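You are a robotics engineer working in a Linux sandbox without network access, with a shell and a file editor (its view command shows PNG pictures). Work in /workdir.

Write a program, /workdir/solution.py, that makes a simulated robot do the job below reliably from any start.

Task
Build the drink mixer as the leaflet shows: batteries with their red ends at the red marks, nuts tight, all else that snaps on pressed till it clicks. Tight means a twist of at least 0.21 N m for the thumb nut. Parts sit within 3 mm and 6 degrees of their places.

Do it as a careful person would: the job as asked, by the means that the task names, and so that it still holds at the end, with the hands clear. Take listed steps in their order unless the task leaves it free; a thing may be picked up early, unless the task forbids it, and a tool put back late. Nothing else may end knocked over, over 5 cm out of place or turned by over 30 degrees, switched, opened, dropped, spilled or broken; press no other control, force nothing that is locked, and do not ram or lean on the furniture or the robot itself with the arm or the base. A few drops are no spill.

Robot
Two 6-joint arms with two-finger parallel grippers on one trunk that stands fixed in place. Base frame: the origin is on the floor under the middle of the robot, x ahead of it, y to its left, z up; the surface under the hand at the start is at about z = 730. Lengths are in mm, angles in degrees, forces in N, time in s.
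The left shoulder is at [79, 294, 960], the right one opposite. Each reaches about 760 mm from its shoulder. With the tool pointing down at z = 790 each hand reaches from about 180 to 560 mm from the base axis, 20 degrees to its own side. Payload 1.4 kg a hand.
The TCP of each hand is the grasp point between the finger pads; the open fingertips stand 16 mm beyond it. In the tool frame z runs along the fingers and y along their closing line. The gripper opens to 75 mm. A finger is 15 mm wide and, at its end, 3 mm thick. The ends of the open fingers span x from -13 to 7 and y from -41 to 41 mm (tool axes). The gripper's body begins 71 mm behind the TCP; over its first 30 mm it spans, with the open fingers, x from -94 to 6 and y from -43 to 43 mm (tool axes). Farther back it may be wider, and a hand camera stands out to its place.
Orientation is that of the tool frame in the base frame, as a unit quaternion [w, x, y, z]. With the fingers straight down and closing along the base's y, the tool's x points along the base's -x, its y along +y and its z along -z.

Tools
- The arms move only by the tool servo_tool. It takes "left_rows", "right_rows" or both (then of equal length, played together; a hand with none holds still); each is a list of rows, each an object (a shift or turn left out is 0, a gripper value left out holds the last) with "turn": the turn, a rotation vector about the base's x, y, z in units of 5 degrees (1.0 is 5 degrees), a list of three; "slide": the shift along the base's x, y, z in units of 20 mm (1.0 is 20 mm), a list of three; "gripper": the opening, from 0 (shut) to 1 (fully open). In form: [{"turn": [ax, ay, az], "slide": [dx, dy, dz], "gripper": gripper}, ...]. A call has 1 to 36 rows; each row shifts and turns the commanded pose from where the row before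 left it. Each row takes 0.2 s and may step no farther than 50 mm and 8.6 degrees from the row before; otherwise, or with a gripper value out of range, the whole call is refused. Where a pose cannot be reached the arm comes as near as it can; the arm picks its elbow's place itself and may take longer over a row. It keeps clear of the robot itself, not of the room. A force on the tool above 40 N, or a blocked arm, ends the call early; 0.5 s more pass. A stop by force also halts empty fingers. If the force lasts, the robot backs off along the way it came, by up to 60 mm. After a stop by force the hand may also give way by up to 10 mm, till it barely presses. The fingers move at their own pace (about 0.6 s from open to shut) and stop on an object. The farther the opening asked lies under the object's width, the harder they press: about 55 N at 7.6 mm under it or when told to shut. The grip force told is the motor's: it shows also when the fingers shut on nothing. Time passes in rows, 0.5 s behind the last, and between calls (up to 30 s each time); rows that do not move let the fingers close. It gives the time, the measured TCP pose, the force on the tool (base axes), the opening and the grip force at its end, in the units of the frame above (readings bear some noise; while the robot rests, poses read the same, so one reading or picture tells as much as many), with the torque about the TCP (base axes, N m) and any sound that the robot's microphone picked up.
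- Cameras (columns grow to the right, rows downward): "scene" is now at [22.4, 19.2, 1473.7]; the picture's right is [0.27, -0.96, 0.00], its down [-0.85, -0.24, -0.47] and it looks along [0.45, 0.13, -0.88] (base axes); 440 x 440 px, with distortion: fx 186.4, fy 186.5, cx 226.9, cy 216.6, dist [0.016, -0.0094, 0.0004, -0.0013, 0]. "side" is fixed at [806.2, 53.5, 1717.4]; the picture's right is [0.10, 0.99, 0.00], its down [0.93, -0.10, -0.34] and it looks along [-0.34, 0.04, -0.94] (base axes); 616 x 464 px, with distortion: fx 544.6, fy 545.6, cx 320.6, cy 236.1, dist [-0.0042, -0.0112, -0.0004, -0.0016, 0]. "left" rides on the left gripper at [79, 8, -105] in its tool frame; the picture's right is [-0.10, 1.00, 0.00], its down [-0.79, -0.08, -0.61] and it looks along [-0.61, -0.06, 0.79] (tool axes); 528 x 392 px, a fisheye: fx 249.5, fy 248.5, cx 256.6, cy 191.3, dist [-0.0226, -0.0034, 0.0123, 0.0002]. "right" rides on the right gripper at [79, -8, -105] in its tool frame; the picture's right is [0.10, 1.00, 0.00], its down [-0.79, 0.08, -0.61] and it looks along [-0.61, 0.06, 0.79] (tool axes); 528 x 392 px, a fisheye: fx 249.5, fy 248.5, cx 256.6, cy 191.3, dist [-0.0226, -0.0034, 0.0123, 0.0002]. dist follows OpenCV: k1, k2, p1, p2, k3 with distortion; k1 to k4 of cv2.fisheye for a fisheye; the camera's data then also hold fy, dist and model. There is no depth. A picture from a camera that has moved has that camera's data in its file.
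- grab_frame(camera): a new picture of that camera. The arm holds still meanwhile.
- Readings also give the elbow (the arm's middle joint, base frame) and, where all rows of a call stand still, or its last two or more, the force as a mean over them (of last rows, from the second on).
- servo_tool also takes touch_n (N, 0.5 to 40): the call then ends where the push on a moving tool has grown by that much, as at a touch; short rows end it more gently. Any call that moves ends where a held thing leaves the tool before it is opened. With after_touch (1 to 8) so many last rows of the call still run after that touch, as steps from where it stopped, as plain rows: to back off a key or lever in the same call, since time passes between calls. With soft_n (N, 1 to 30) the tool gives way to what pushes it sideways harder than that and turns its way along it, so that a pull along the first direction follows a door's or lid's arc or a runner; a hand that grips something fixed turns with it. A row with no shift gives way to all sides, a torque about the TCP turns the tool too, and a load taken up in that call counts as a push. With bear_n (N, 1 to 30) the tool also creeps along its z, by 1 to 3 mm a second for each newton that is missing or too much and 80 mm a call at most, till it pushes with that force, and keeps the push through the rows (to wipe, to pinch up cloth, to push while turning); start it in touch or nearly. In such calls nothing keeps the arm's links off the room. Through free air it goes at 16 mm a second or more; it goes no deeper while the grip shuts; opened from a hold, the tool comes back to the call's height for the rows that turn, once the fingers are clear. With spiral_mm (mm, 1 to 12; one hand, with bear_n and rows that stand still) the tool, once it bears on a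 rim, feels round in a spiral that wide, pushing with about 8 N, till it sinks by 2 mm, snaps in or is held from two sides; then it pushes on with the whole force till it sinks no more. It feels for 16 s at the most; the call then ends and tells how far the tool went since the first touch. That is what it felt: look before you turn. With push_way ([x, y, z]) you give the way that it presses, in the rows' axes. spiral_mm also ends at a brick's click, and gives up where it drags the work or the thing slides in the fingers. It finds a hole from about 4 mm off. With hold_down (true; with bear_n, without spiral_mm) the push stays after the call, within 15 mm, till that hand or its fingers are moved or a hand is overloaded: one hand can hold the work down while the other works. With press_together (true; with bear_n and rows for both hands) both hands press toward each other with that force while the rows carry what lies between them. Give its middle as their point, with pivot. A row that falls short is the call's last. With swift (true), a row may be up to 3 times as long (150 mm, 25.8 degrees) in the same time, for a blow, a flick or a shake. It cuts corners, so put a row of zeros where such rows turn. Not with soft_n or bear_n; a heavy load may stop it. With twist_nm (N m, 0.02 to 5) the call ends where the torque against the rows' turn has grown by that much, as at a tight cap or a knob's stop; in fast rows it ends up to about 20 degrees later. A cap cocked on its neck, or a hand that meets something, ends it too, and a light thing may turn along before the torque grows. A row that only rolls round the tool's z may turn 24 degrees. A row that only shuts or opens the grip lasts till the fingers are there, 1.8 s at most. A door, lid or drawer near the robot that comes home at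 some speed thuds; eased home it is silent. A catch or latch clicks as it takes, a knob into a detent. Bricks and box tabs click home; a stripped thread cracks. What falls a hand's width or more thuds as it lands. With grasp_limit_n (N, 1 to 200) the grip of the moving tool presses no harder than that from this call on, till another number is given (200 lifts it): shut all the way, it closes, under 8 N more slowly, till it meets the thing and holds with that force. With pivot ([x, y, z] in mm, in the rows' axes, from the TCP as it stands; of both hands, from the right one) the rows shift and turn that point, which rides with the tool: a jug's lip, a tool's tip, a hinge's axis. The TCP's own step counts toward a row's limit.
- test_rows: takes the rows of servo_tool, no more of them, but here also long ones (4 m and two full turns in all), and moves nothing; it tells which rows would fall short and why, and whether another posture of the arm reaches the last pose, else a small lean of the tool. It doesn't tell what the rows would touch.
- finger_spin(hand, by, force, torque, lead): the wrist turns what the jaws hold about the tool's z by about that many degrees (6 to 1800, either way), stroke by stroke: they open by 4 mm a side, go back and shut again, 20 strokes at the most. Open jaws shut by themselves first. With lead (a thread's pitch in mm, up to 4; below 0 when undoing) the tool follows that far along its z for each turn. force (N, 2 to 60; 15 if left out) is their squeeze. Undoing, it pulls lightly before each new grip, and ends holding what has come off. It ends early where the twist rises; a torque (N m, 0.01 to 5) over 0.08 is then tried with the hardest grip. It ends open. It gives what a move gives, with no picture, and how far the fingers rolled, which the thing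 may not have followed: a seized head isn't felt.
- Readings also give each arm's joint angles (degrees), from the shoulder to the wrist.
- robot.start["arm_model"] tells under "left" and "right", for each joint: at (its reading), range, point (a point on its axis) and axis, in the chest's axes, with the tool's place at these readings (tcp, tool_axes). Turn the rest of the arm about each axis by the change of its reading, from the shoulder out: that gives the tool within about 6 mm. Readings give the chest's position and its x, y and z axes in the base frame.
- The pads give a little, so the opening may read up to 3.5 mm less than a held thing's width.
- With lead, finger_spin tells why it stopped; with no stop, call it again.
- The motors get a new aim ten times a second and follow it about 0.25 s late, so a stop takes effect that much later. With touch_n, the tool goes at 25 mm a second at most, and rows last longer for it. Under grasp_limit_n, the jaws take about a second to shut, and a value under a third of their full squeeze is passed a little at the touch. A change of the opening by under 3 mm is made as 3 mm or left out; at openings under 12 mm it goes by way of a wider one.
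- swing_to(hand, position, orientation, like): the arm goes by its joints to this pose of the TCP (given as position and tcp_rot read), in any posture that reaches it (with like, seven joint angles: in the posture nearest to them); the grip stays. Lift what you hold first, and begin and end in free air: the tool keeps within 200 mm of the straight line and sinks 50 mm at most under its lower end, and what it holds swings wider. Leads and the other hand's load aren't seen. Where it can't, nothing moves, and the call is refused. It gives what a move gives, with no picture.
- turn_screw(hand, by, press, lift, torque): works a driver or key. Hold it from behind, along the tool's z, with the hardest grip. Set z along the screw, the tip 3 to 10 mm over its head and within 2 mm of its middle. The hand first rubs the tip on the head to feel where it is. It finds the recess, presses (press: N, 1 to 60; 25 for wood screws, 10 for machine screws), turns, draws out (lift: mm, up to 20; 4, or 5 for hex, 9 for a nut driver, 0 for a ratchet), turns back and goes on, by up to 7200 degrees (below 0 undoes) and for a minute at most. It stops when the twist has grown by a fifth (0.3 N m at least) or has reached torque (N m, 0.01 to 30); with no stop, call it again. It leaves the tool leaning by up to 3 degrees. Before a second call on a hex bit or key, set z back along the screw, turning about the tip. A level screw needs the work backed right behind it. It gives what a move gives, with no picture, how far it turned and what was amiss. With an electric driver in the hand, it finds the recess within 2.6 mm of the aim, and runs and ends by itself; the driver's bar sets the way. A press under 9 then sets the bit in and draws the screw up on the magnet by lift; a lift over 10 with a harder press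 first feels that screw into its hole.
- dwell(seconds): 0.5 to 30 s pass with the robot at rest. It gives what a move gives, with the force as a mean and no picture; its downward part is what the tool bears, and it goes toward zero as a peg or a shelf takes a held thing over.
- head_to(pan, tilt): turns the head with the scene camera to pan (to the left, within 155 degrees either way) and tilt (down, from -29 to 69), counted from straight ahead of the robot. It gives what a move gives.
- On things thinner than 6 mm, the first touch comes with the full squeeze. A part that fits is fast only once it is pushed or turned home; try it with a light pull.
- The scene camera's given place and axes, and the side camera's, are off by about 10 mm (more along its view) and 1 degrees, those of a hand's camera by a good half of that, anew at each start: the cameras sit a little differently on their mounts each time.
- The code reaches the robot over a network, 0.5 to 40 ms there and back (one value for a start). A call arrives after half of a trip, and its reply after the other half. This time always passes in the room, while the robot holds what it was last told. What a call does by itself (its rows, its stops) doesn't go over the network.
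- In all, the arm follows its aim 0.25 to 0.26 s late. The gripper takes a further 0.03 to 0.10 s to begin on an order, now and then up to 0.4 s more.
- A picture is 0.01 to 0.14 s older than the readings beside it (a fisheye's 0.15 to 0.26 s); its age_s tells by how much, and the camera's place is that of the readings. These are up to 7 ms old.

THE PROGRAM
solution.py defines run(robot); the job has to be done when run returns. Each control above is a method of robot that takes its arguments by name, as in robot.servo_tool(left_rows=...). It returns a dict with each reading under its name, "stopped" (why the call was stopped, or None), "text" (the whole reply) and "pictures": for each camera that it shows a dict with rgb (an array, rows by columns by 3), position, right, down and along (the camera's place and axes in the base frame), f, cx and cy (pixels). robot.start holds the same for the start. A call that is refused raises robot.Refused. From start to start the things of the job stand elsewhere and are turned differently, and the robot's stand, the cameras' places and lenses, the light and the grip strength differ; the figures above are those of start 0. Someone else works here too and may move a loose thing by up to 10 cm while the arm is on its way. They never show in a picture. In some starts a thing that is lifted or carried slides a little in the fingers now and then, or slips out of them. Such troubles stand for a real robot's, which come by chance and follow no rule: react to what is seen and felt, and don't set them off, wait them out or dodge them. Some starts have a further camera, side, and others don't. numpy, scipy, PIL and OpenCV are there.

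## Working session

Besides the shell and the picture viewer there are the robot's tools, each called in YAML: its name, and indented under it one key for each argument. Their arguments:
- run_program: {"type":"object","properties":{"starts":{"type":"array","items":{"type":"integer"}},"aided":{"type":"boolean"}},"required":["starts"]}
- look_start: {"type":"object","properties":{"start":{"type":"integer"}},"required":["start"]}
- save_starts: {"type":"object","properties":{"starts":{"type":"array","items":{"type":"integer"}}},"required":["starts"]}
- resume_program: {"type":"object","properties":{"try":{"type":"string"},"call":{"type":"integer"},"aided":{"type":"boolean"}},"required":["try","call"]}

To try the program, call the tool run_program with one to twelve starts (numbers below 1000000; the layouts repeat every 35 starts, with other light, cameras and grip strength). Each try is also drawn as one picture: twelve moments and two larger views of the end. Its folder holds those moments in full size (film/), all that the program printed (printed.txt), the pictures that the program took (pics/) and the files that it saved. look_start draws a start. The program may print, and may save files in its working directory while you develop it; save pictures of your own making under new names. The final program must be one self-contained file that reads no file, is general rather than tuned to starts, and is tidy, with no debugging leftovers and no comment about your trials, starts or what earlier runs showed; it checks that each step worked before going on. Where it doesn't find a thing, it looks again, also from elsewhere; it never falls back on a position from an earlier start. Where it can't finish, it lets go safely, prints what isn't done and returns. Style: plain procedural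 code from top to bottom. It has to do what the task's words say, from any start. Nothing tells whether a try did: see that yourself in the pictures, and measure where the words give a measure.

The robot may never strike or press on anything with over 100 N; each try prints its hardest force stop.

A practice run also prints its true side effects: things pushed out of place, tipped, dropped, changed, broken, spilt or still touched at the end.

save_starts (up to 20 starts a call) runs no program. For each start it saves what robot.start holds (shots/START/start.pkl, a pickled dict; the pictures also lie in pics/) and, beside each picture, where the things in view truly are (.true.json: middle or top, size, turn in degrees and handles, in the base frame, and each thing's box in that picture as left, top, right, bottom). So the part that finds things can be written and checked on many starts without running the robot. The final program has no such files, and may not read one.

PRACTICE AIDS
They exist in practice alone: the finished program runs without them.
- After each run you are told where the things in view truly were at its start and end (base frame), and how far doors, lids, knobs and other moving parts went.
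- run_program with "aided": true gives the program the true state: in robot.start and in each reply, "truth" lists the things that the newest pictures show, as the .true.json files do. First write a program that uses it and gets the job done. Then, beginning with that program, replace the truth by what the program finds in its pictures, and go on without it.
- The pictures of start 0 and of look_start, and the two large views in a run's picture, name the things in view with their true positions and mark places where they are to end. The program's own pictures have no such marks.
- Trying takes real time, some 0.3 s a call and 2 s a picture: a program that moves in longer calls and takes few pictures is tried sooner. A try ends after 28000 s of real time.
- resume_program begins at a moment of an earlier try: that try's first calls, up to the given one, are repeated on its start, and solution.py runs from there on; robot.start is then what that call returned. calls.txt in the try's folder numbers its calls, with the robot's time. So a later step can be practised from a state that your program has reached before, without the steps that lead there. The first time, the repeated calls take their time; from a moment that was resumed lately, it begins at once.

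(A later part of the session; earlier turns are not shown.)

```bash
cd /workdir && cat src/00_head.py src/10_geometry.py src/20_shapes.py
```

```text
"""Builds the drink mixer as its leaflet shows."""
import math
from types import SimpleNamespace

import cv2
import numpy as np
from scipy import ndimage, sparse
from scipy.spatial import ConvexHull
from scipy.spatial.transform import Rotation


# ---------------------------------------------------------------- geometry

TABLE = 730.0
UP = np.array([0.0, 0.0, 1.0])
DOWN = np.diag([-1.0, 1.0, -1.0])
SIDE = {"left": 1, "right": -1}
OTHER = {"left": "right", "right": "left"}
JOINT_LOW = np.array([-148.0, -88, 22, -88, 2, -118])
JOINT_HIGH = np.array([173.0, 118, 175, 88, 178, 118])
UPPER_ARM, FOREARM = 264.0, np.hypot(245, 60)
STIFFNESS = np.array([80.0, 80, 80, 10, 10, 10])


def norm(v):
    return np.linalg.norm(v, axis=-1)


def unit(v):
    return v / (norm(v)[..., None] + 1e-12)


def wrap(angle, period=360):
    return (angle + period / 2) % period - period / 2


def rot(vector):
    """The rotation matrix of a rotation vector in degrees."""
    return cv2.Rodrigues(np.radians(np.array(vector, float)))[0]


def rotvec(R):
    return np.degrees(cv2.Rodrigues(np.ascontiguousarray(R[:3, :3]))[0].ravel())


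def pose(place=(0, 0, 0), R=np.eye(3)):
    T = np.eye(4)
    T[:3, :3], T[:3, 3] = R, place
    return T


def step_pose(six):
    return pose(six[:3], rot(six[3:]))


def yawed(yaw, place=(0, 0, 0)):
    return pose(place, rot([0, 0, yaw]))


def yaw_of(T):
    return np.degrees(np.arctan2(T[1, 0], T[0, 0]))


def tilt_of(T):
    return np.degrees(np.arccos(np.clip(T[2, 2], -1, 1)))


def inv(T):
    return pose(-T[:3, :3].T @ T[:3, 3], T[:3, :3].T)


def apply(T, points):
    return np.asarray(points) @ T[:3, :3].T + T[:3, 3]


def shifted(T, by):
    return pose(T[:3, 3] + by, T[:3, :3])


def raised(T, by):
    return shifted(T, UP * by)


def gap(A, B):
    """The shift and the turn, in base axes, that lead from pose A to pose B."""
    return B[:3, 3] - A[:3, 3], rotvec(B[:3, :3] @ A[:3, :3].T)


def between(A, B, share):
    shift, turn = gap(A, B)
    return pose(A[:3, 3] + shift * share, rot(turn * share) @ A[:3, :3])


def pointing(heading, tilt, roll=0):
    """Tool axes: fingers down, tilted up toward the heading, then rolled about themselves."""
    return rot([0, 0, heading]) @ rot([0, -tilt, 0]) @ rot([0, 0, roll]) @ DOWN


def bearing(hand, place):
    """The heading from a hand's shoulder to a place."""
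    return np.degrees(np.arctan2(place[1] - 300 * SIDE[hand], place[0] - 60))


def reach(hand, place):
    return np.hypot(place[1] - 300 * SIDE[hand], place[0] - 60)


def forward(hand, q):
    """The tool's pose at these joint angles, and each joint's place and axis."""
    s = SIDE[hand]
    T = pose([60, 300 * s, 960])
    links = ([0, 0, 0], [20, 0, 0], [0, 0, 264], [245, 0, 60], [0, 0, -74], [0, 0, 0])
    axes = np.array([[0, 0, -s], [0, 1, 0], [0, 1, 0], [0, 1, 0], [s, 0, 0], [0, 0, s]], float)
    places, directions = [], []
    for link, axis, angle in zip(links, axes, q - np.array([0, 0, 90, 90, 90, 0])):
        T = T @ pose(link, rot(axis * angle))
        places.append(T[:3, 3])
        directions.append(T[:3, :3] @ axis)
    return T @ pose([-44, 0, -166.3], DOWN), np.array(places), np.array(directions)


def inverse(hand, T):
    """The joint angles for a tool pose; beyond its reach the arm comes out straight."""
    s = SIDE[hand]
    wrist = T[:3, 3] - T[:3, :3] @ [44, 0, 166.3] - [60, 300 * s, 960]
    heading = math.atan2(wrist[1], wrist[0])
    M = rot([0, 0, -math.degrees(heading)]) @ T[:3, :3] @ DOWN
    pitch, sway, roll = math.atan2(M[0, 2], M[2, 2]), math.asin(max(-1, min(1, -M[1, 2]))), math.atan2(M[1, 0], M[1, 1])
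    out = math.hypot(wrist[0], wrist[1]) + 74 * math.sin(pitch) - 20
    up = wrist[2] + 74 * math.cos(pitch)
    bend = math.acos(max(-1, min(1, (out ** 2 + up ** 2 - UPPER_ARM ** 2 - FOREARM ** 2) / (2 * UPPER_ARM * FOREARM))))
    shoulder = math.atan2(out, up) - math.atan2(FOREARM * math.sin(bend), UPPER_ARM + FOREARM * math.cos(bend))
    elbow = bend + math.atan2(60, 245)
    return np.degrees([-s * heading, shoulder, elbow, pitch + math.pi - shoulder - elbow, math.pi / 2 + s * sway, s * roll])


def joint_room(q):
    return min((q - JOINT_LOW).min(), (JOINT_HIGH - q).min())


def project(view, points):
    """The pixels at which a hand camera sees these points."""
    p = (np.asarray(points) - view["T"][:3, 3]) @ view["T"][:3, :3]
    r = np.hypot(p[..., 0], p[..., 1]) + 1e-9
    angle = np.arctan2(r, p[..., 2])
    a2, k = np.minimum(angle * angle, 2.0), view["dist"]
    scale = angle * (1 + a2 * (k[0] + a2 * (k[1] + a2 * (k[2] + a2 * k[3])))) / r
    return p[..., :2] * scale[..., None] * view["focal"] + view["centre"]


def lens_rays(view, pixels):
    """The directions, in the camera's axes, in which these pixels look."""
    p = (np.asarray(pixels, float) - view["centre"]) / view["focal"]
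    r = norm(p) + 1e-9
    angle, k = r, view["dist"]
    for _ in range(6):
        a2 = angle * angle
        angle = r / (1 + a2 * (k[0] + a2 * (k[1] + a2 * (k[2] + a2 * k[3]))))
    return np.concatenate([p * (np.sin(angle) / r)[..., None], np.cos(angle)[..., None]], -1)


def sample(image, pixels):
    flat = np.asarray(pixels, np.float32).reshape(-1, 2)
    grid = np.resize(flat, (len(flat) // 1024 + 1, 1024, 2))
    values = cv2.remap(image, grid, None, cv2.INTER_LINEAR)
    return values.reshape(-1, *image.shape[2:])[:len(flat)].reshape(*pixels.shape[:-1], *image.shape[2:])
# ---------------------------------------------------------------- shapes
# A shape is a list of pieces: upright drums, which may taper and have a bore, and convex blocks.

def drum(low, high, radius, top=None, bore=0, at=(0, 0)):
    return {"low": low, "high": high, "radius": radius, "top": top or radius, "bore": bore, "at": np.array([*at, 0.0])}


def hull(corners):
    corners = np.array(corners, float)
    return {"corners": corners, "planes": np.unique(ConvexHull(corners).equations.round(5), axis=0)}


def block(xs, ys, zs):
    return hull([(x, y, z) for x in xs for y in ys for z in zs])


def circle(radius, z, count):
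    angles = 2 * np.pi * (np.arange(count) + 0.5) / count
    return np.c_[radius * np.cos(angles), radius * np.sin(angles), np.full(count, z)]


def line(start, end, spacing):
    """Points along a straight edge, clear of its ends, each with the edge's direction."""
    count = int(np.clip(norm(end - start) / spacing, 2, 24))
    return np.c_[start + np.outer((np.arange(count) + 0.7) / (count + 0.4), end - start), np.tile(unit(end - start), (count, 1))]


def edges(shape, eye):
    """Points and directions along the rims, flanks and edges that a shape may show to this eye."""
    found = []
    for piece in shape:
        if "planes" in piece:
            found += [line(piece["corners"][k], piece["corners"][k + bit], 4) for k in range(8) for bit in (1, 2, 4) if not k & bit]
            continue
        for radius, z in ((piece["radius"], piece["low"]), (piece["top"], piece["high"]), (piece["bore"], piece["high"])):
            if radius > 3:
                rim = circle(radius, z, int(12 + radius * 1.3))
                found.append(np.c_[rim + piece["at"], unit(np.cross(UP, rim))])
        toward, slope = eye - piece["at"], (piece["top"] - piece["radius"]) / (piece["high"] - piece["low"])
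        opening = (piece["radius"] + slope * (toward[2] - piece["low"])) / (norm(toward[:2]) + 1e-6)
        if abs(opening) < 0.9 and piece["high"] - piece["low"] > 3:
            for angle in math.atan2(toward[1], toward[0]) + np.array([-1, 1]) * math.acos(opening):
                out = np.array([math.cos(angle), math.sin(angle), 0])
                found.append(line(piece["at"] + out * piece["radius"] + UP * piece["low"],
                                  piece["at"] + out * piece["top"] + UP * piece["high"], 2.5))
    return np.vstack(found)


def hides(shape, points, eye, grown):
    """Which of these points the shape, grown by so much, hides from the eye."""
    hidden, way = np.zeros(len(points), bool), eye - points + 1e-7
    for piece in shape:
        if "planes" in piece:
            normals = piece["planes"][:, :3]
            rate = way @ normals.T
            crossing = (grown - piece["planes"][:, 3] - points @ normals.T) / rate
            hidden |= np.where(rate < 0, crossing, 0).max(1).clip(0) < np.where(rate > 0, crossing, 1).min(1).clip(None, 1)
            continue
        p = points - piece["at"]
        first, last = np.sort((np.array([[piece["low"] - grown], [piece["high"] + grown]]) - p[:, 2]) / way[:, 2], 0).clip(0, 1)
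        slope = (piece["top"] - piece["radius"]) / (piece["high"] - piece["low"])
        radius, rate = piece["radius"] + grown + slope * (p[:, 2] - piece["low"]), slope * way[:, 2]
        nearest = (radius * rate - (p[:, :2] * way[:, :2]).sum(1)) / np.maximum((way[:, :2] ** 2).sum(1) - rate ** 2, 1e-6)
        shares = np.array([first, last, nearest.clip(first, last)])
        off = norm(p[:, :2] + shares[..., None] * way[:, :2])
        hidden |= (first < last) & (off < radius + rate * shares).any(0) & (off.max(0) > piece["bore"] - grown)
    return hidden


def finger_tips(hand, width):
    """The ends of both fingers as a hand's camera sees them; one is thicker, mirrored between the hands."""
    tips = []
    for side, front, thick in ((SIDE[hand], 4, 6.2), (-SIDE[hand], 7, 4.2)):
        tips.append(hull([(x, side * (width / 2 + outer * (thick - 0.18 * z)), z) for z, back in ((15.5, -6.5), (-10, -26.5))
                          for outer in (0, 1) for x in (back, front if outer else 6)]))
    return tips


def finger(side, width):
    sections = ((16, -7, 3.3), (0, -19, 5.5), (-22, -38, 11), (-58, -86, 25.5), (-71, -92, 25.5))
    return [hull([(x, side * (width / 2 + y), z) for z, back, thick in pair for x in (back, 7) for y in (0, thick)])
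            for pair in zip(sections, sections[1:])]


PALM = [block((-94, 8), (-44, 44), (-101, -60)), drum(-200, -101, 31, at=(-44, 0))]
CAMERA = [block((68, 100), (-24, 24), (-130, -96)), block((-15, 70), (-11, 11), (-128, -112))]


def gripper(width):
    return finger(1, width) + finger(-1, width) + PALM


SLOTS = (42, 14, -14, -42)
PLATE = [block((-129.8, 129.8), (-71.6, 71.6), (3, 24))]
WALLS = [block(xs, ys, (24, 42)) for xs, ys in (((-115, -112.3), (-58, 58)), ((-59.7, -57), (-58, 58)),
                                                ((-115, -57), (-58, -55.3)), ((-115, -57), (55.3, 58)))]
MARKS = [block((-74, -62), (y - 6, y + 6), (24, 24.2)) for y in SLOTS]
POSTS = [drum(24, 170, 3.8, at=(x, 0)) for x in (-4, 104)]
SHAPES = {
    "base": PLATE + WALLS + MARKS + POSTS + [drum(24, 32.7, 2.9, at=(-26, -50)), drum(24, 28, 34.5, bore=32.7, at=(50, 0))],
    "tray": [block((-63, 63), (-30, 30), (0, 5))],
    "peg": [drum(0, 75, 4)],
    "battery": [drum(-24.8, 12.3, 6.85), drum(12.3, 22.9, 6.85), drum(22.9, 25, 2.6)],
    "knob": [drum(0, 11, 10.4), drum(11, 16.6, 10.4, 8.6)],
    "cover": [block((-32.2, 32.2), (-61, 61), (0, 6.8)), block((-5.6, 5.6), (-21.2, 21.2), (6.8, 19.3))],
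    "dish": [drum(0.8, 11.5, 30.3, bore=27.5)],
    "beaker": [drum(1, 89.8, 26.3, 28.3), drum(89.7, 89.8, 28.3)],
    "sleeve": [drum(0.5, 113, 8.7, bore=4.3)],
    "bridge": [block((-67.7, 67.7), (-21.8, 21.8), (0, 12.3)), drum(12.2, 12.3, 12.5),
               drum(12.2, 12.3, 4.6, at=(-54, 0)), drum(12.2, 12.3, 4.6, at=(54, 0))],
    "ring": [drum(0.3, 8.3, 10.7, bore=4.4)],
    "nut": [drum(0.8, 13.5, 13.6, bore=4)],
    "whisk": [drum(1, 6.5, 10.5), drum(6.5, 90.7, 2), drum(90.7, 100.2, 11.4), drum(100.2, 110.6, 14.9)],
    "motor": [drum(0, 40.2, 19.8)],
    "cap": [drum(0, 28, 24.2), drum(28, 36.2, 24.2, 21)],
}


def surface(shape, spacing):
    """Points all over a shape's skin."""
    points = []
    for piece in shape:
        if "planes" in piece:
            for a, b, c in piece["corners"][ConvexHull(piece["corners"]).simplices]:
                count = math.ceil(max(norm(b - a), norm(c - a), norm(c - b)) / spacing)
                i, j = np.triu_indices(count + 1)
                points.append(a + (np.outer(i, b - a) + np.outer(count - j, c - a)) / count)
            continue
        outline = np.array([(0, piece["low"]), (piece["radius"], piece["low"]), (piece["top"], piece["high"]), (0, piece["high"])])
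        for start, end in zip(outline, outline[1:]):
            for radius, z in np.linspace(start, end, math.ceil(norm(end - start) / spacing) + 1):
                points.append(circle(radius, z, math.ceil(6.3 * radius / spacing) + 1) + piece["at"])
    points = np.vstack(points)
    return points[np.unique(np.round(points / (0.7 * spacing)), axis=0, return_index=True)[1]]


SKINS = {kind: surface(shape, 1.5) for kind, shape in SHAPES.items()}
MIDDLES = {kind: UP * (12 if kind == "base" else (skin[:, 2].min() + skin[:, 2].max()) / 2) for kind, skin in SKINS.items()}
```

```bash
cd /workdir && cat src/30_calibrate.py src/40_fit.py src/42_find.py
```

```text
# ---------------------------------------------------------------- calibration
# The readings are some degrees off. Each arm's errors are 24 numbers: where its foot stands, its
# joints' offsets, their give under the arm's weight, and how the camera sits on the gripper.

ERROR_SPREAD = np.array([4, 4, 4, 1, 1, 1] + [2] * 6 + [.03, .01, .03, .1, .3, .001] + [6, 6, 6, 2, 2, 2])
USUAL_GIVE = np.array([-0.1, 0.04, 0.03, 0.5, 1.2, 0])
JITTER = np.array([.4, .4, .4, .06, .06, .06])
LINK_MASS = np.array([1.5, 1.0, 0.45, 0.4, 0.7])


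def joint_errors(hand, q, errors, play):
    tool, places, axes = forward(hand, q)
    centres = np.array([places[1:3].mean(0), places[2:4].mean(0), places[3], places[4], apply(tool, [-40, 0, -90])])
    arms = centres - places[:, None]
    borne = np.arange(1, 6) >= np.arange(6)[:, None]
    torques = ((axes[:, None, 1] * arms[..., 0] - axes[:, None, 0] * arms[..., 1]) * LINK_MASS * borne).sum(1) * 0.00981
    torques[0] = play
    return errors[6:12] + (USUAL_GIVE + errors[12:18]) * torques


def foot_pose(hand, errors):
    foot = pose([60, 300 * SIDE[hand], 960])
    return foot @ step_pose(errors[:6]) @ inv(foot)


def true_flange(hand, read, errors, play):
    """Where the gripper truly is when the readings give this pose."""
    q = inverse(hand, read)
    return foot_pose(hand, errors) @ forward(hand, q + joint_errors(hand, q, errors, play))[0] @ step_pose(errors[18:])


def read_flange(hand, true, errors, play):
    """The reading at which the gripper truly has this pose."""
    q = inverse(hand, inv(foot_pose(hand, errors)) @ true @ inv(step_pose(errors[18:])))
    first = q - joint_errors(hand, q, errors, play)
    return forward(hand, q - joint_errors(hand, first, errors, play))[0]


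def matched_rays(views):
    """Pairs of pictures and the rays, in each camera's axes, to the features that both show."""
    sift = cv2.SIFT_create(1000, contrastThreshold=0.015, enable_precise_upscale=True)
    found = []
    for view in views:
        grey = cv2.cvtColor(view["rgb"], cv2.COLOR_RGB2GRAY)
        spots, marks = sift.detectAndCompute(grey, cv2.erode(view["clear"].astype(np.uint8), np.ones((9, 9))))
        found.append((lens_rays(view, [spot.pt for spot in spots]), np.sqrt(marks / marks.sum(1, keepdims=True))))
    pairs = []
    for i, (rays_i, marks_i) in enumerate(found):
        for j, (rays_j, marks_j) in enumerate(found[:i]):
            unlike = 1 - marks_i @ marks_j.T
            best, back = unlike.argmin(1), unlike.argmin(0)
            rows = np.arange(len(best))
            least = unlike[rows, best]
            unlike[rows, best] = 1
            keep = rows[(back[best] == rows) & (least < 0.5 * unlike.min(1)) & (least < 0.08)]
            pairs += [np.r_[i, j, rays_i[k], rays_j[best[k]]] for k in keep]
    return np.array(pairs)


def fit_arms(views, pairs, unknowns, scales, anchors=None):
    """Fits both arms' errors, and a small jitter for each picture, so that matched rays meet."""
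    count = len(views)
    i, j = pairs[:, :2].astype(int).T
    spread = np.r_[ERROR_SPREAD, ERROR_SPREAD, np.tile(JITTER, count)]
    columns = np.c_[6 * i[:, None] + np.arange(6), 6 * j[:, None] + np.arange(6)]
    for scale in scales:
        chain = np.c_[np.zeros((6 * count, 48)), np.eye(6 * count)]
        for n, view in enumerate(views):
            first = 0 if view["hand"] == "left" else 24
            errors, jitter = unknowns[first:first + 24], unknowns[48 + 6 * n:54 + 6 * n]
            T = true_flange(view["hand"], view["read"], errors, view["play"]) @ view["mount"]
            view["T"] = pose(T[:3, 3] + jitter[:3], rot(jitter[3:]) @ T[:3, :3])
            for k in range(24):
                nudged = true_flange(view["hand"], view["read"], errors + 0.01 * (np.arange(24) == k), view["play"]) @ view["mount"]
                chain[6 * n:6 * n + 6, first + k] = np.concatenate(gap(T, nudged)) / 0.01
        poses = np.array([view["T"] for view in views])
        a = np.einsum("nij,nj->ni", poses[i, :3, :3], pairs[:, 2:5])
        b = np.einsum("nij,nj->ni", poses[j, :3, :3], pairs[:, 5:8])
        line, across = poses[j, :3, 3] - poses[i, :3, 3], np.cross(a, b)
        size = np.hypot(norm(np.cross(line, a)), norm(np.cross(line, b))) / 250
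        miss = (line * across).sum(1) / size
        weight = 1 / (1 + (miss / scale) ** 2) / (3 * scale) ** 2
        pull = (miss / size)[:, None] / 250 ** 2
        shift = across - pull * (np.cross(a, np.cross(line, a)) + np.cross(b, np.cross(line, b)))
        turn_a = np.cross(a, np.cross(b, line)) + pull * (a * line).sum(1)[:, None] * np.cross(a, line)
        turn_b = np.cross(b, np.cross(line, a)) + pull * (b * line).sum(1)[:, None] * np.cross(b, line)
        slopes = np.c_[-shift, np.radians(turn_a), shift, np.radians(turn_b)]
        J = sparse.csr_matrix(((slopes / size[:, None]).ravel(), (np.repeat(np.arange(len(a)), 12), columns.ravel())),
                              (len(a), 6 * count))
        H, g = (J.T @ sparse.diags(weight) @ J).toarray(), J.T @ (weight * miss)
        if anchors is not None:
            mean = np.tile(np.diag([0, 0, 10, 100, 100, 0]), count) / count
            H += mean.T @ mean
            g += mean.T @ mean @ np.ravel([gap(A, T) for A, T in zip(anchors, poses)])
        unknowns = unknowns - np.linalg.solve(chain.T @ H @ chain + np.diag(spread ** -2.0), chain.T @ g + unknowns / spread ** 2)
    return unknowns, np.mean(np.abs(miss) < 0.5)


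def plane_pixels(view, x, y, z):
    """Where a picture shows each point of a level grid, worked out on a grid four times coarser."""
    xs, ys = x.reshape(-1, 4).mean(1), y.reshape(-1, 4).mean(1)
    points = np.stack(np.broadcast_arrays(xs[:, None], ys, z), -1)
    return cv2.resize(project(view, points).astype(np.float32), (len(y), len(x)))


def levelling(views, span):
    """The motion that lays the table top, found by its grain, level at its height."""
    x, y, heights = 150 + 1.5 * np.arange(384), -480 + 1.5 * np.arange(640), np.linspace(-span, span, 13)
    grains = []
    for view in views:
        wood = cv2.erode((view["clear"] & is_wood(view)).astype(np.uint8), np.ones((9, 9))).astype(np.float32)
        grey = np.log(view["rgb"].mean(2, dtype=np.float32) + 5)
        grain = cv2.GaussianBlur(grey, (0, 0), 0.8) - cv2.GaussianBlur(grey, (0, 0), 2.5)
        grains.append(np.clip(grain, -0.015, 0.015) * wood)
    agreement = []
    for height in heights:
        laid = np.array([cv2.remap(grain, plane_pixels(view, x, y, TABLE + height), None, cv2.INTER_LINEAR)
                         for view, grain in zip(views, grains)])
        agreement.append((laid.sum(0) ** 2 - (laid ** 2).sum(0)).reshape(6, 64, 10, 64).sum((1, 3)))
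    agreement = np.array(agreement).reshape(len(heights), -1)
    tiles = np.arange(agreement.shape[1])
    peak = agreement.argmax(0).clip(1, len(heights) - 2)
    below, at, above = (agreement[peak + k, tiles] for k in (-1, 0, 1))
    sharp = np.maximum(2 * at - below - above, 1e-6) * (agreement.argmax(0) == peak)
    seen = heights[peak] + (heights[1] - heights[0]) * (above - below) / (2 * sharp + 1e-6) * (sharp > 0)
    xs, ys = np.meshgrid(x.reshape(6, -1).mean(1), y.reshape(10, -1).mean(1), indexing="ij")
    A = np.c_[np.ones(xs.size), xs.ravel() - 400, ys.ravel()]
    plane = np.zeros(3)
    for scale in (10, 5, 2, 1, 0.7, 0.7):
        weight = np.sqrt(sharp / (1 + ((A @ plane - seen) / scale) ** 2))
        plane = np.linalg.lstsq(A * weight[:, None], seen * weight, rcond=None)[0]
    return pose([400, 0, TABLE], rot(np.degrees([-plane[2], plane[1], 0]))) @ pose([-400, 0, -TABLE - plane[0]])


def calibrate(views):
    """Sets each picture's true pose. Gives the arms' errors and the share of matches that fit."""
    pairs = matched_rays(views)
    unknowns, share = fit_arms(views, pairs, np.zeros(48 + 6 * len(views)), (20, 10, 5, 2, 1, 0.5, 0.4, 0.4))
    for span in (15, 6):
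        level = levelling(views, span)
        unknowns, share = fit_arms(views, pairs, unknowns, (0.4, 0.4, 0.4), [level @ view["T"] for view in views])
    return {"left": unknowns[:24], "right": unknowns[24:48]}, share


# ---------------------------------------------------------------- fitting shapes to pictures

def shown_edges(shape, T, view, others):
    """The shape's edge points, with their directions, that lie open to this picture."""
    eye = view["T"][:3, 3]
    own_eye = apply(inv(T), eye)
    found = edges(shape, own_eye)
    found = found[~hides(shape, found[:, :3], own_eye, -0.25)]
    points, ways = apply(T, found[:, :3]), found[:, 3:] @ T[:3, :3].T
    keep = sample(view["field"], project(view, points)) > 0.99
    for other, place in others:
        if keep.any():
            keep[keep] = ~hides(other, apply(inv(place), points[keep]), apply(inv(place), eye), 1.0)
    return points[keep], ways[keep]


def edge_pixels(view, points, ways):
    """Each edge point's pixel, the edge's direction and normal there, and the pixel's move per mm along each axis."""
    at = project(view, points)
    slopes = (project(view, points[:, None] + 0.1 * np.eye(3)) - at[:, None]) / 0.1
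    along = unit(np.einsum("nk,nkj->nj", ways, slopes))
    return at, along, along[:, ::-1] * [1, -1], slopes


def contrast(change):
    """How strong a change of colour is; a mere change of brightness, as at a shadow, counts less."""
    return norm(change - 0.4 * change.mean(-1, keepdims=True))


def slide_onto(shape, T, views, radius, others=()):
    """The level shift, within the radius, at which the shape's edges meet the most contrast."""
    steps = np.arange(-radius, radius + 0.1, 1.0)
    shifts = np.stack(np.meshgrid(steps, steps, [0], indexing="ij"), -1).reshape(-1, 3)
    merit = np.zeros(len(shifts))
    for view in views:
        points, ways = shown_edges(shape, T, view, [*others, *view["hands"]])
        if len(points):
            every = len(points) // 80 + 1
            at, _, across, slopes = edge_pixels(view, points[::every], ways[::every])
            pixels, across = at[:, None] + shifts @ slopes, across[:, None] * 0.8
            strength = contrast(sample(view["colour"], pixels + across) - sample(view["colour"], pixels - across))
            merit += (strength / (strength + 0.12)).sum(0)
    return shifted(T, shifts[merit.argmax()])


def seek_edges(view, points, ways, span):
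    """How many pixels off each edge point the picture has its edge, how clear that is, and the pixels per mm of shift."""
    at, along, across, slopes = edge_pixels(view, points, ways)
    steps = np.arange(-span - 1, span + 1.1, 0.5)
    pixels = at[:, None] + steps[:, None] * across[:, None]
    profile = sum(sample(view["colour"], pixels + aside * along[:, None]) for aside in (-1, 0, 1)) / 3
    change = contrast(profile[:, 2:] - profile[:, :-2])
    before, middle, after = change[:, :-2], change[:, 1:-1], change[:, 2:]
    merit = ((middle >= before) & (middle > after)) * np.minimum(middle, 0.1 + 0.3 * middle) * np.exp(-(steps[2:-2] / span) ** 2)
    best = np.arange(len(at)), merit.argmax(1)
    offset = steps[2:-2][best[1]] + 0.25 * (after - before)[best] / np.maximum((2 * middle - before - after)[best], 1e-6)
    strength = np.maximum(middle[best] * (merit[best] > 0) - 0.015, 0)
    return offset.clip(-span, span), strength / (strength + 0.04), np.einsum("nj,nkj->nk", across, slopes)


def fit(shape, T, views, spread, others=(), frame=None, spans=(4, 3, 2, 1.5, 1.5)):
    """Moves a shape, within a spread given in the frame's axes, onto the pictures' edges.
    Gives its pose and how well its edges are borne out, from 0 to 1."""
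    frame = T if frame is None else frame
    moved, placed, match = np.zeros(6), T, 0.0
    for span in spans:
        rows = []
        for view in views:
            points, ways = shown_edges(shape, placed, view, [*others, *view["hands"]])
            if len(points):
                offset, clarity, slopes = seek_edges(view, points, ways, span)
                slopes = slopes @ frame[:3, :3]
                rows.append(np.c_[slopes, np.radians(np.cross(apply(inv(frame), points), slopes)), offset, clarity])
        if sum(map(len, rows)) < 8:
            return T, 0.0
        rows = np.vstack(rows)
        J, offset, clarity, step = rows[:, :6], rows[:, 6], rows[:, 7], np.zeros(6)
        for scale in (span, span / 2, span / 3, span / 4):
            weight = clarity / (1 + ((offset - J @ step) / scale) ** 2)
            step = np.linalg.solve((J.T * weight) @ J + np.diag(np.power(spread, -2.0)), J.T @ (weight * offset) - moved / np.square(spread))
        moved = moved + step
        placed = frame @ step_pose(moved) @ inv(frame) @ T
        match = np.mean(clarity * np.exp(-((offset - J @ step) / 0.8) ** 2))
    return placed, match
# ---------------------------------------------------------------- finding the parts
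# A paint is a range of log(red / green), log(blue / green) and log(green), all zero for the table.

PAINTS = {"red": ((0.5, -0.4, -4), (4, 0.7, 2)), "teal": ((-4, 0.03, -2), (-0.25, 0.62, 2)), "blue": ((-4, 0.6, -2.5), (0, 4, 2)),
          "brass": ((-0.05, -4, -2), (0.5, -0.33, 2)), "dark": ((-0.35, -0.1, -4), (0.3, 0.7, -0.95)),
          "pale": ((-0.25, 0.1, -0.55), (0.06, 0.55, 2)), "grey": ((-0.3, 0.14, -1.3), (0.08, 0.65, 2))}
OBLONG = ("base", "tray", "cover", "bridge")
LYING = rot([0, 90, 0])
RESTS = {kind: [pose()] for kind in SHAPES}
RESTS["battery"] = [pose([0, 0, 8], LYING)]
RESTS["sleeve"] = [pose([0, 0, 8]), pose([-57, 0, 9], LYING)]
RESTS["whisk"] = [pose(), pose([-56, 0, 10.5], rot([0, 87.6, 0]))]
COUNTS = {"base": 1, "tray": 1, "cover": 1, "bridge": 1, "beaker": 1, "sleeve": 2, "cap": 1, "motor": 1, "dish": 1, "whisk": 1,
          "battery": 4, "nut": 2, "knob": 1, "ring": 2}


def lattice(xs, ys, zs):
    return np.array([(x, y, z) for x in xs for y in ys for z in zs], float)


def outline(x, y, z):
    return np.vstack([lattice(np.linspace(-x, x, 5), (-y, y), [z]), lattice((-x, x), np.linspace(-y, y, 5), [z])])


def spot(paint, z, inner, outer):
    return [(paint, 1, np.vstack([circle(inner, z, 8), circle(inner * 0.6, z, 4)])), (paint, -1, circle(outer, z, 12))]


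# Points of each part that show a paint, and points beside it that do not, each group with its weight.
PROBES = {
    "base": [("pale", 0.6, lattice((-40, 20, 80, 122), (-64, -25, 25, 64), [24])), ("dark", 0.6, outline(28, 57, 36) - [86, 0, 0]),
             ("teal", 0.6, outline(28, 57, 42) - [86, 0, 0]), ("pale", -0.6, outline(142, 84, 24)), ("dark", -0.6, outline(42, 71, 36) - [86, 0, 0])],
    "battery": [("teal", 0.65, lattice([0], [0], (-17, -10, -3, 4))), ("red", 0.6, lattice([0], [0], (15, 18))),
                ("teal", -0.6, lattice([0], (-12, 12), (-15, 0))), ("red", -0.6, lattice([0], (-12, 12), [16]))],
    "knob": spot("red", 12, 6, 17),
    "cover": [("teal", 1, outline(27, 56, 6)), ("teal", -1, outline(38, 67, 6))],
    "tray": [("grey", 1, outline(56, 24, 4)), ("grey", -1, outline(70, 38, 4))],
    "dish": spot("grey", 6, 24, 37),
    "beaker": spot("dark", 90, 18, 36),
    "sleeve": [("dark", 1, lattice([0], [0], range(15, 112, 16))), ("dark", -1, np.vstack([circle(20, z, 6) for z in (70, 105)]))],
    "bridge": [("pale", 1, outline(63, 17, 12)), ("pale", -0.8, outline(74, 28, 12)), ("pale", -0.3, circle(5, 12, 3))],
    "ring": spot("blue", 6, 8, 17),
    "nut": spot("brass", 12, 10, 20),
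    "whisk": [("grey", 0.8, circle(7, 105, 6)), ("grey", -1, circle(25, 105, 8)), ("grey", 0.4, circle(4, 5, 3)), ("grey", -0.4, circle(21, 5, 8))],
    "motor": spot("grey", 40, 15, 27),
    "cap": spot("red", 30, 19, 32),
}


def tones(view):
    red, green, blue = np.moveaxis(np.log(cv2.GaussianBlur(view["colour"], (0, 0), 0.6) + 0.03), -1, 0)
    return np.dstack([red - green, blue - green, green])


def is_wood(view):
    redness, blueness, brightness = np.moveaxis(tones(view), -1, 0)
    return (redness > -0.09) & (redness < 0.08) & (blueness > -0.2) & (blueness < 0.11) & (brightness > -1.1)


def painted(view, paint):
    """How well each pixel matches a paint, and whether it shows the room at all."""
    if paint not in view:
        low, high = np.array(PAINTS[paint], np.float32)
        inside = np.minimum(tones(view) - low, high - tones(view)) / np.float32([0.15, 0.1, 0.4])
        shown = view["field"] * view["clear"]
        view[paint] = (255 * np.dstack([np.clip(inside.min(2) + 0.5, 0, 1) * shown, shown])).astype(np.uint8)
    return view[paint]


def add_depth(views, things):
    """Enters in each picture how far off, pixel by pixel, these things hide what lies behind them."""
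    for view in views:
        depth = np.full(view["field"].shape, np.inf, np.float32)
        for thing in things:
            points = apply(thing["T"], SKINS[thing["kind"]])
            pixels = np.round(project(view, points)).astype(int).clip(0, np.array(depth.shape[::-1]) - 1)
            np.minimum.at(depth, (pixels[:, 1], pixels[:, 0]), norm(points - view["T"][:3, 3]).astype(np.float32))
        view["depth"] = np.minimum(view.get("depth", np.inf), cv2.erode(depth, np.ones((3, 3))))


def laid_out(view, image, x, y, z):
    """An image of this picture laid onto a level grid, and how far each point of the grid is from the camera."""
    eye = view["T"][:3, 3]
    away = np.sqrt(((x - eye[0]) ** 2 + (z - eye[2]) ** 2).astype(np.float32)[:, None] + ((y - eye[1]) ** 2).astype(np.float32))
    return cv2.remap(image, plane_pixels(view, x, y, z), None, cv2.INTER_NEAREST if image.ndim == 2 else cv2.INTER_LINEAR), away


def paint_layer(paint, views, x, y, z):
    """The share of the pictures that show this paint, at each point of a level grid."""
    total = np.zeros((len(x), len(y), 2), np.float32)
    for view in views:
        depth, away = laid_out(view, view["depth"], x, y, z)
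        total += laid_out(view, painted(view, paint), x, y, z)[0] * (away < depth + 6)[..., None]
    return total[..., 0] / (total[..., 1] + 30 + 8 * len(views))


def likely_places(kind, rest, views, area, count):
    """The poses in this area at which a part's probes meet their paints best."""
    x, y = (low - 150 + 2.0 * np.arange(4 * int((high - low + 300) / 8)) for low, high in area)
    yaws = [0] if kind not in OBLONG and tilt_of(rest) < 1 else range(0, 360, 4 if kind == "base" else 6)
    best, best_yaw, layers = np.full((len(x) - 150, len(y) - 150), -9, np.float32), np.zeros((len(x) - 150, len(y) - 150)), {}
    for yaw in yaws:
        score = np.zeros_like(best)
        for paint, weight, points in PROBES[kind]:
            for i, j, level in np.round(apply(yawed(yaw) @ rest, points) / [2, 2, 6]).astype(int).clip([-75, -75, 0], 74):
                if (paint, level) not in layers:
                    layers[paint, level] = paint_layer(paint, views, x, y, TABLE + 6 * level)
                score += np.float32(weight / len(points)) * layers[paint, level][75 + i:i - 75, 75 + j:j - 75]
        best_yaw[score > best] = yaw
        best = np.maximum(best, score)
    best = cv2.GaussianBlur(best, (0, 0), 0.7)
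    i, j = np.nonzero((best == ndimage.maximum_filter(best, 15)) & (best > 0.12))
    return [yawed(best_yaw[i[k], j[k]], [x[75 + i[k]], y[75 + j[k]], TABLE]) @ rest for k in np.argsort(-best[i, j])[:count]]


def open_to(view, points, others):
    eye = view["T"][:3, 3]
    free = np.ones(len(points), bool)
    for shape, place in others:
        free &= ~hides(shape, apply(inv(place), points), apply(inv(place), eye), 0)
    return free


def paint_match(kind, T, views, others):
    score = 0
    for paint, weight, points in PROBES[kind]:
        points = apply(T, points)
        total = sum(open_to(view, points, [*others, *view["hands"]]) @ sample(painted(view, paint), project(view, points)).astype(float)
                    for view in views)
        score += weight * total[0] / (total[1] + 100)
    return score


def nearest_views(views, T, others, count):
    middle = T[None, :3, 3] + 10 * UP
    seeing = [view for view in views if sample(view["field"] * view["clear"], project(view, middle))[0] > 0.99 and open_to(view, middle, others)[0]]
    return sorted(seeing, key=lambda view: norm(view["T"][:3, 3] - middle[0]))[:count]


def shapes_near(things, place, radius=260):
    return [(SHAPES[thing["kind"]], thing["T"]) for thing in things if norm(thing["T"][:2, 3] - place[:2]) < radius]


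def leeway(kind):
    """How far, in mm and degrees, a part that stands about may be from a first guess."""
    return [3, 3, 2.5, 2, 2, 6] if kind == "battery" else [3, 3, 1, 0.3, 0.3, 4]


def search(kind, views, area, known, wanted, hints):
    """Candidates for a kind of part, best first, each with a score from 0 to 1."""
    found = []
    for rest in RESTS[kind]:
        for T in [*hints, *likely_places(kind, rest, views, area, wanted + 7)]:
            middle = apply(T, MIDDLES[kind])
            others = shapes_near(known, middle)
            seeing = nearest_views(views, pose(middle), others, 8)
            if seeing and not any(overlaps(kind, T, other) for other in known):
                T = slide_onto(SHAPES[kind], T, seeing[:4], 4, others)
                T, match = fit(SHAPES[kind], T, seeing, leeway(kind), others, pose(apply(T, MIDDLES[kind])))
                colour = paint_match(kind, T, seeing, others)
                found.append({"kind": kind, "T": T, "score": match * min(max(colour, 0) / 0.7, 1)})
        found.sort(key=lambda thing: -thing["score"])
        found = [thing for n, thing in enumerate(found) if not any(overlaps(kind, thing["T"], other) for other in found[:n])]
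        if sum(thing["score"] > 0.45 for thing in found) >= wanted:
            break
    return found


def overlaps(kind, T, other):
    """Whether a part at this pose would stand inside another."""
    middle = apply(inv(other["T"]) @ T, MIDDLES[kind])
    solid = [dict(piece, bore=0) for piece in SHAPES[other["kind"]]]
    return hides(solid, middle[None], middle + 0.5, 4)[0]
```

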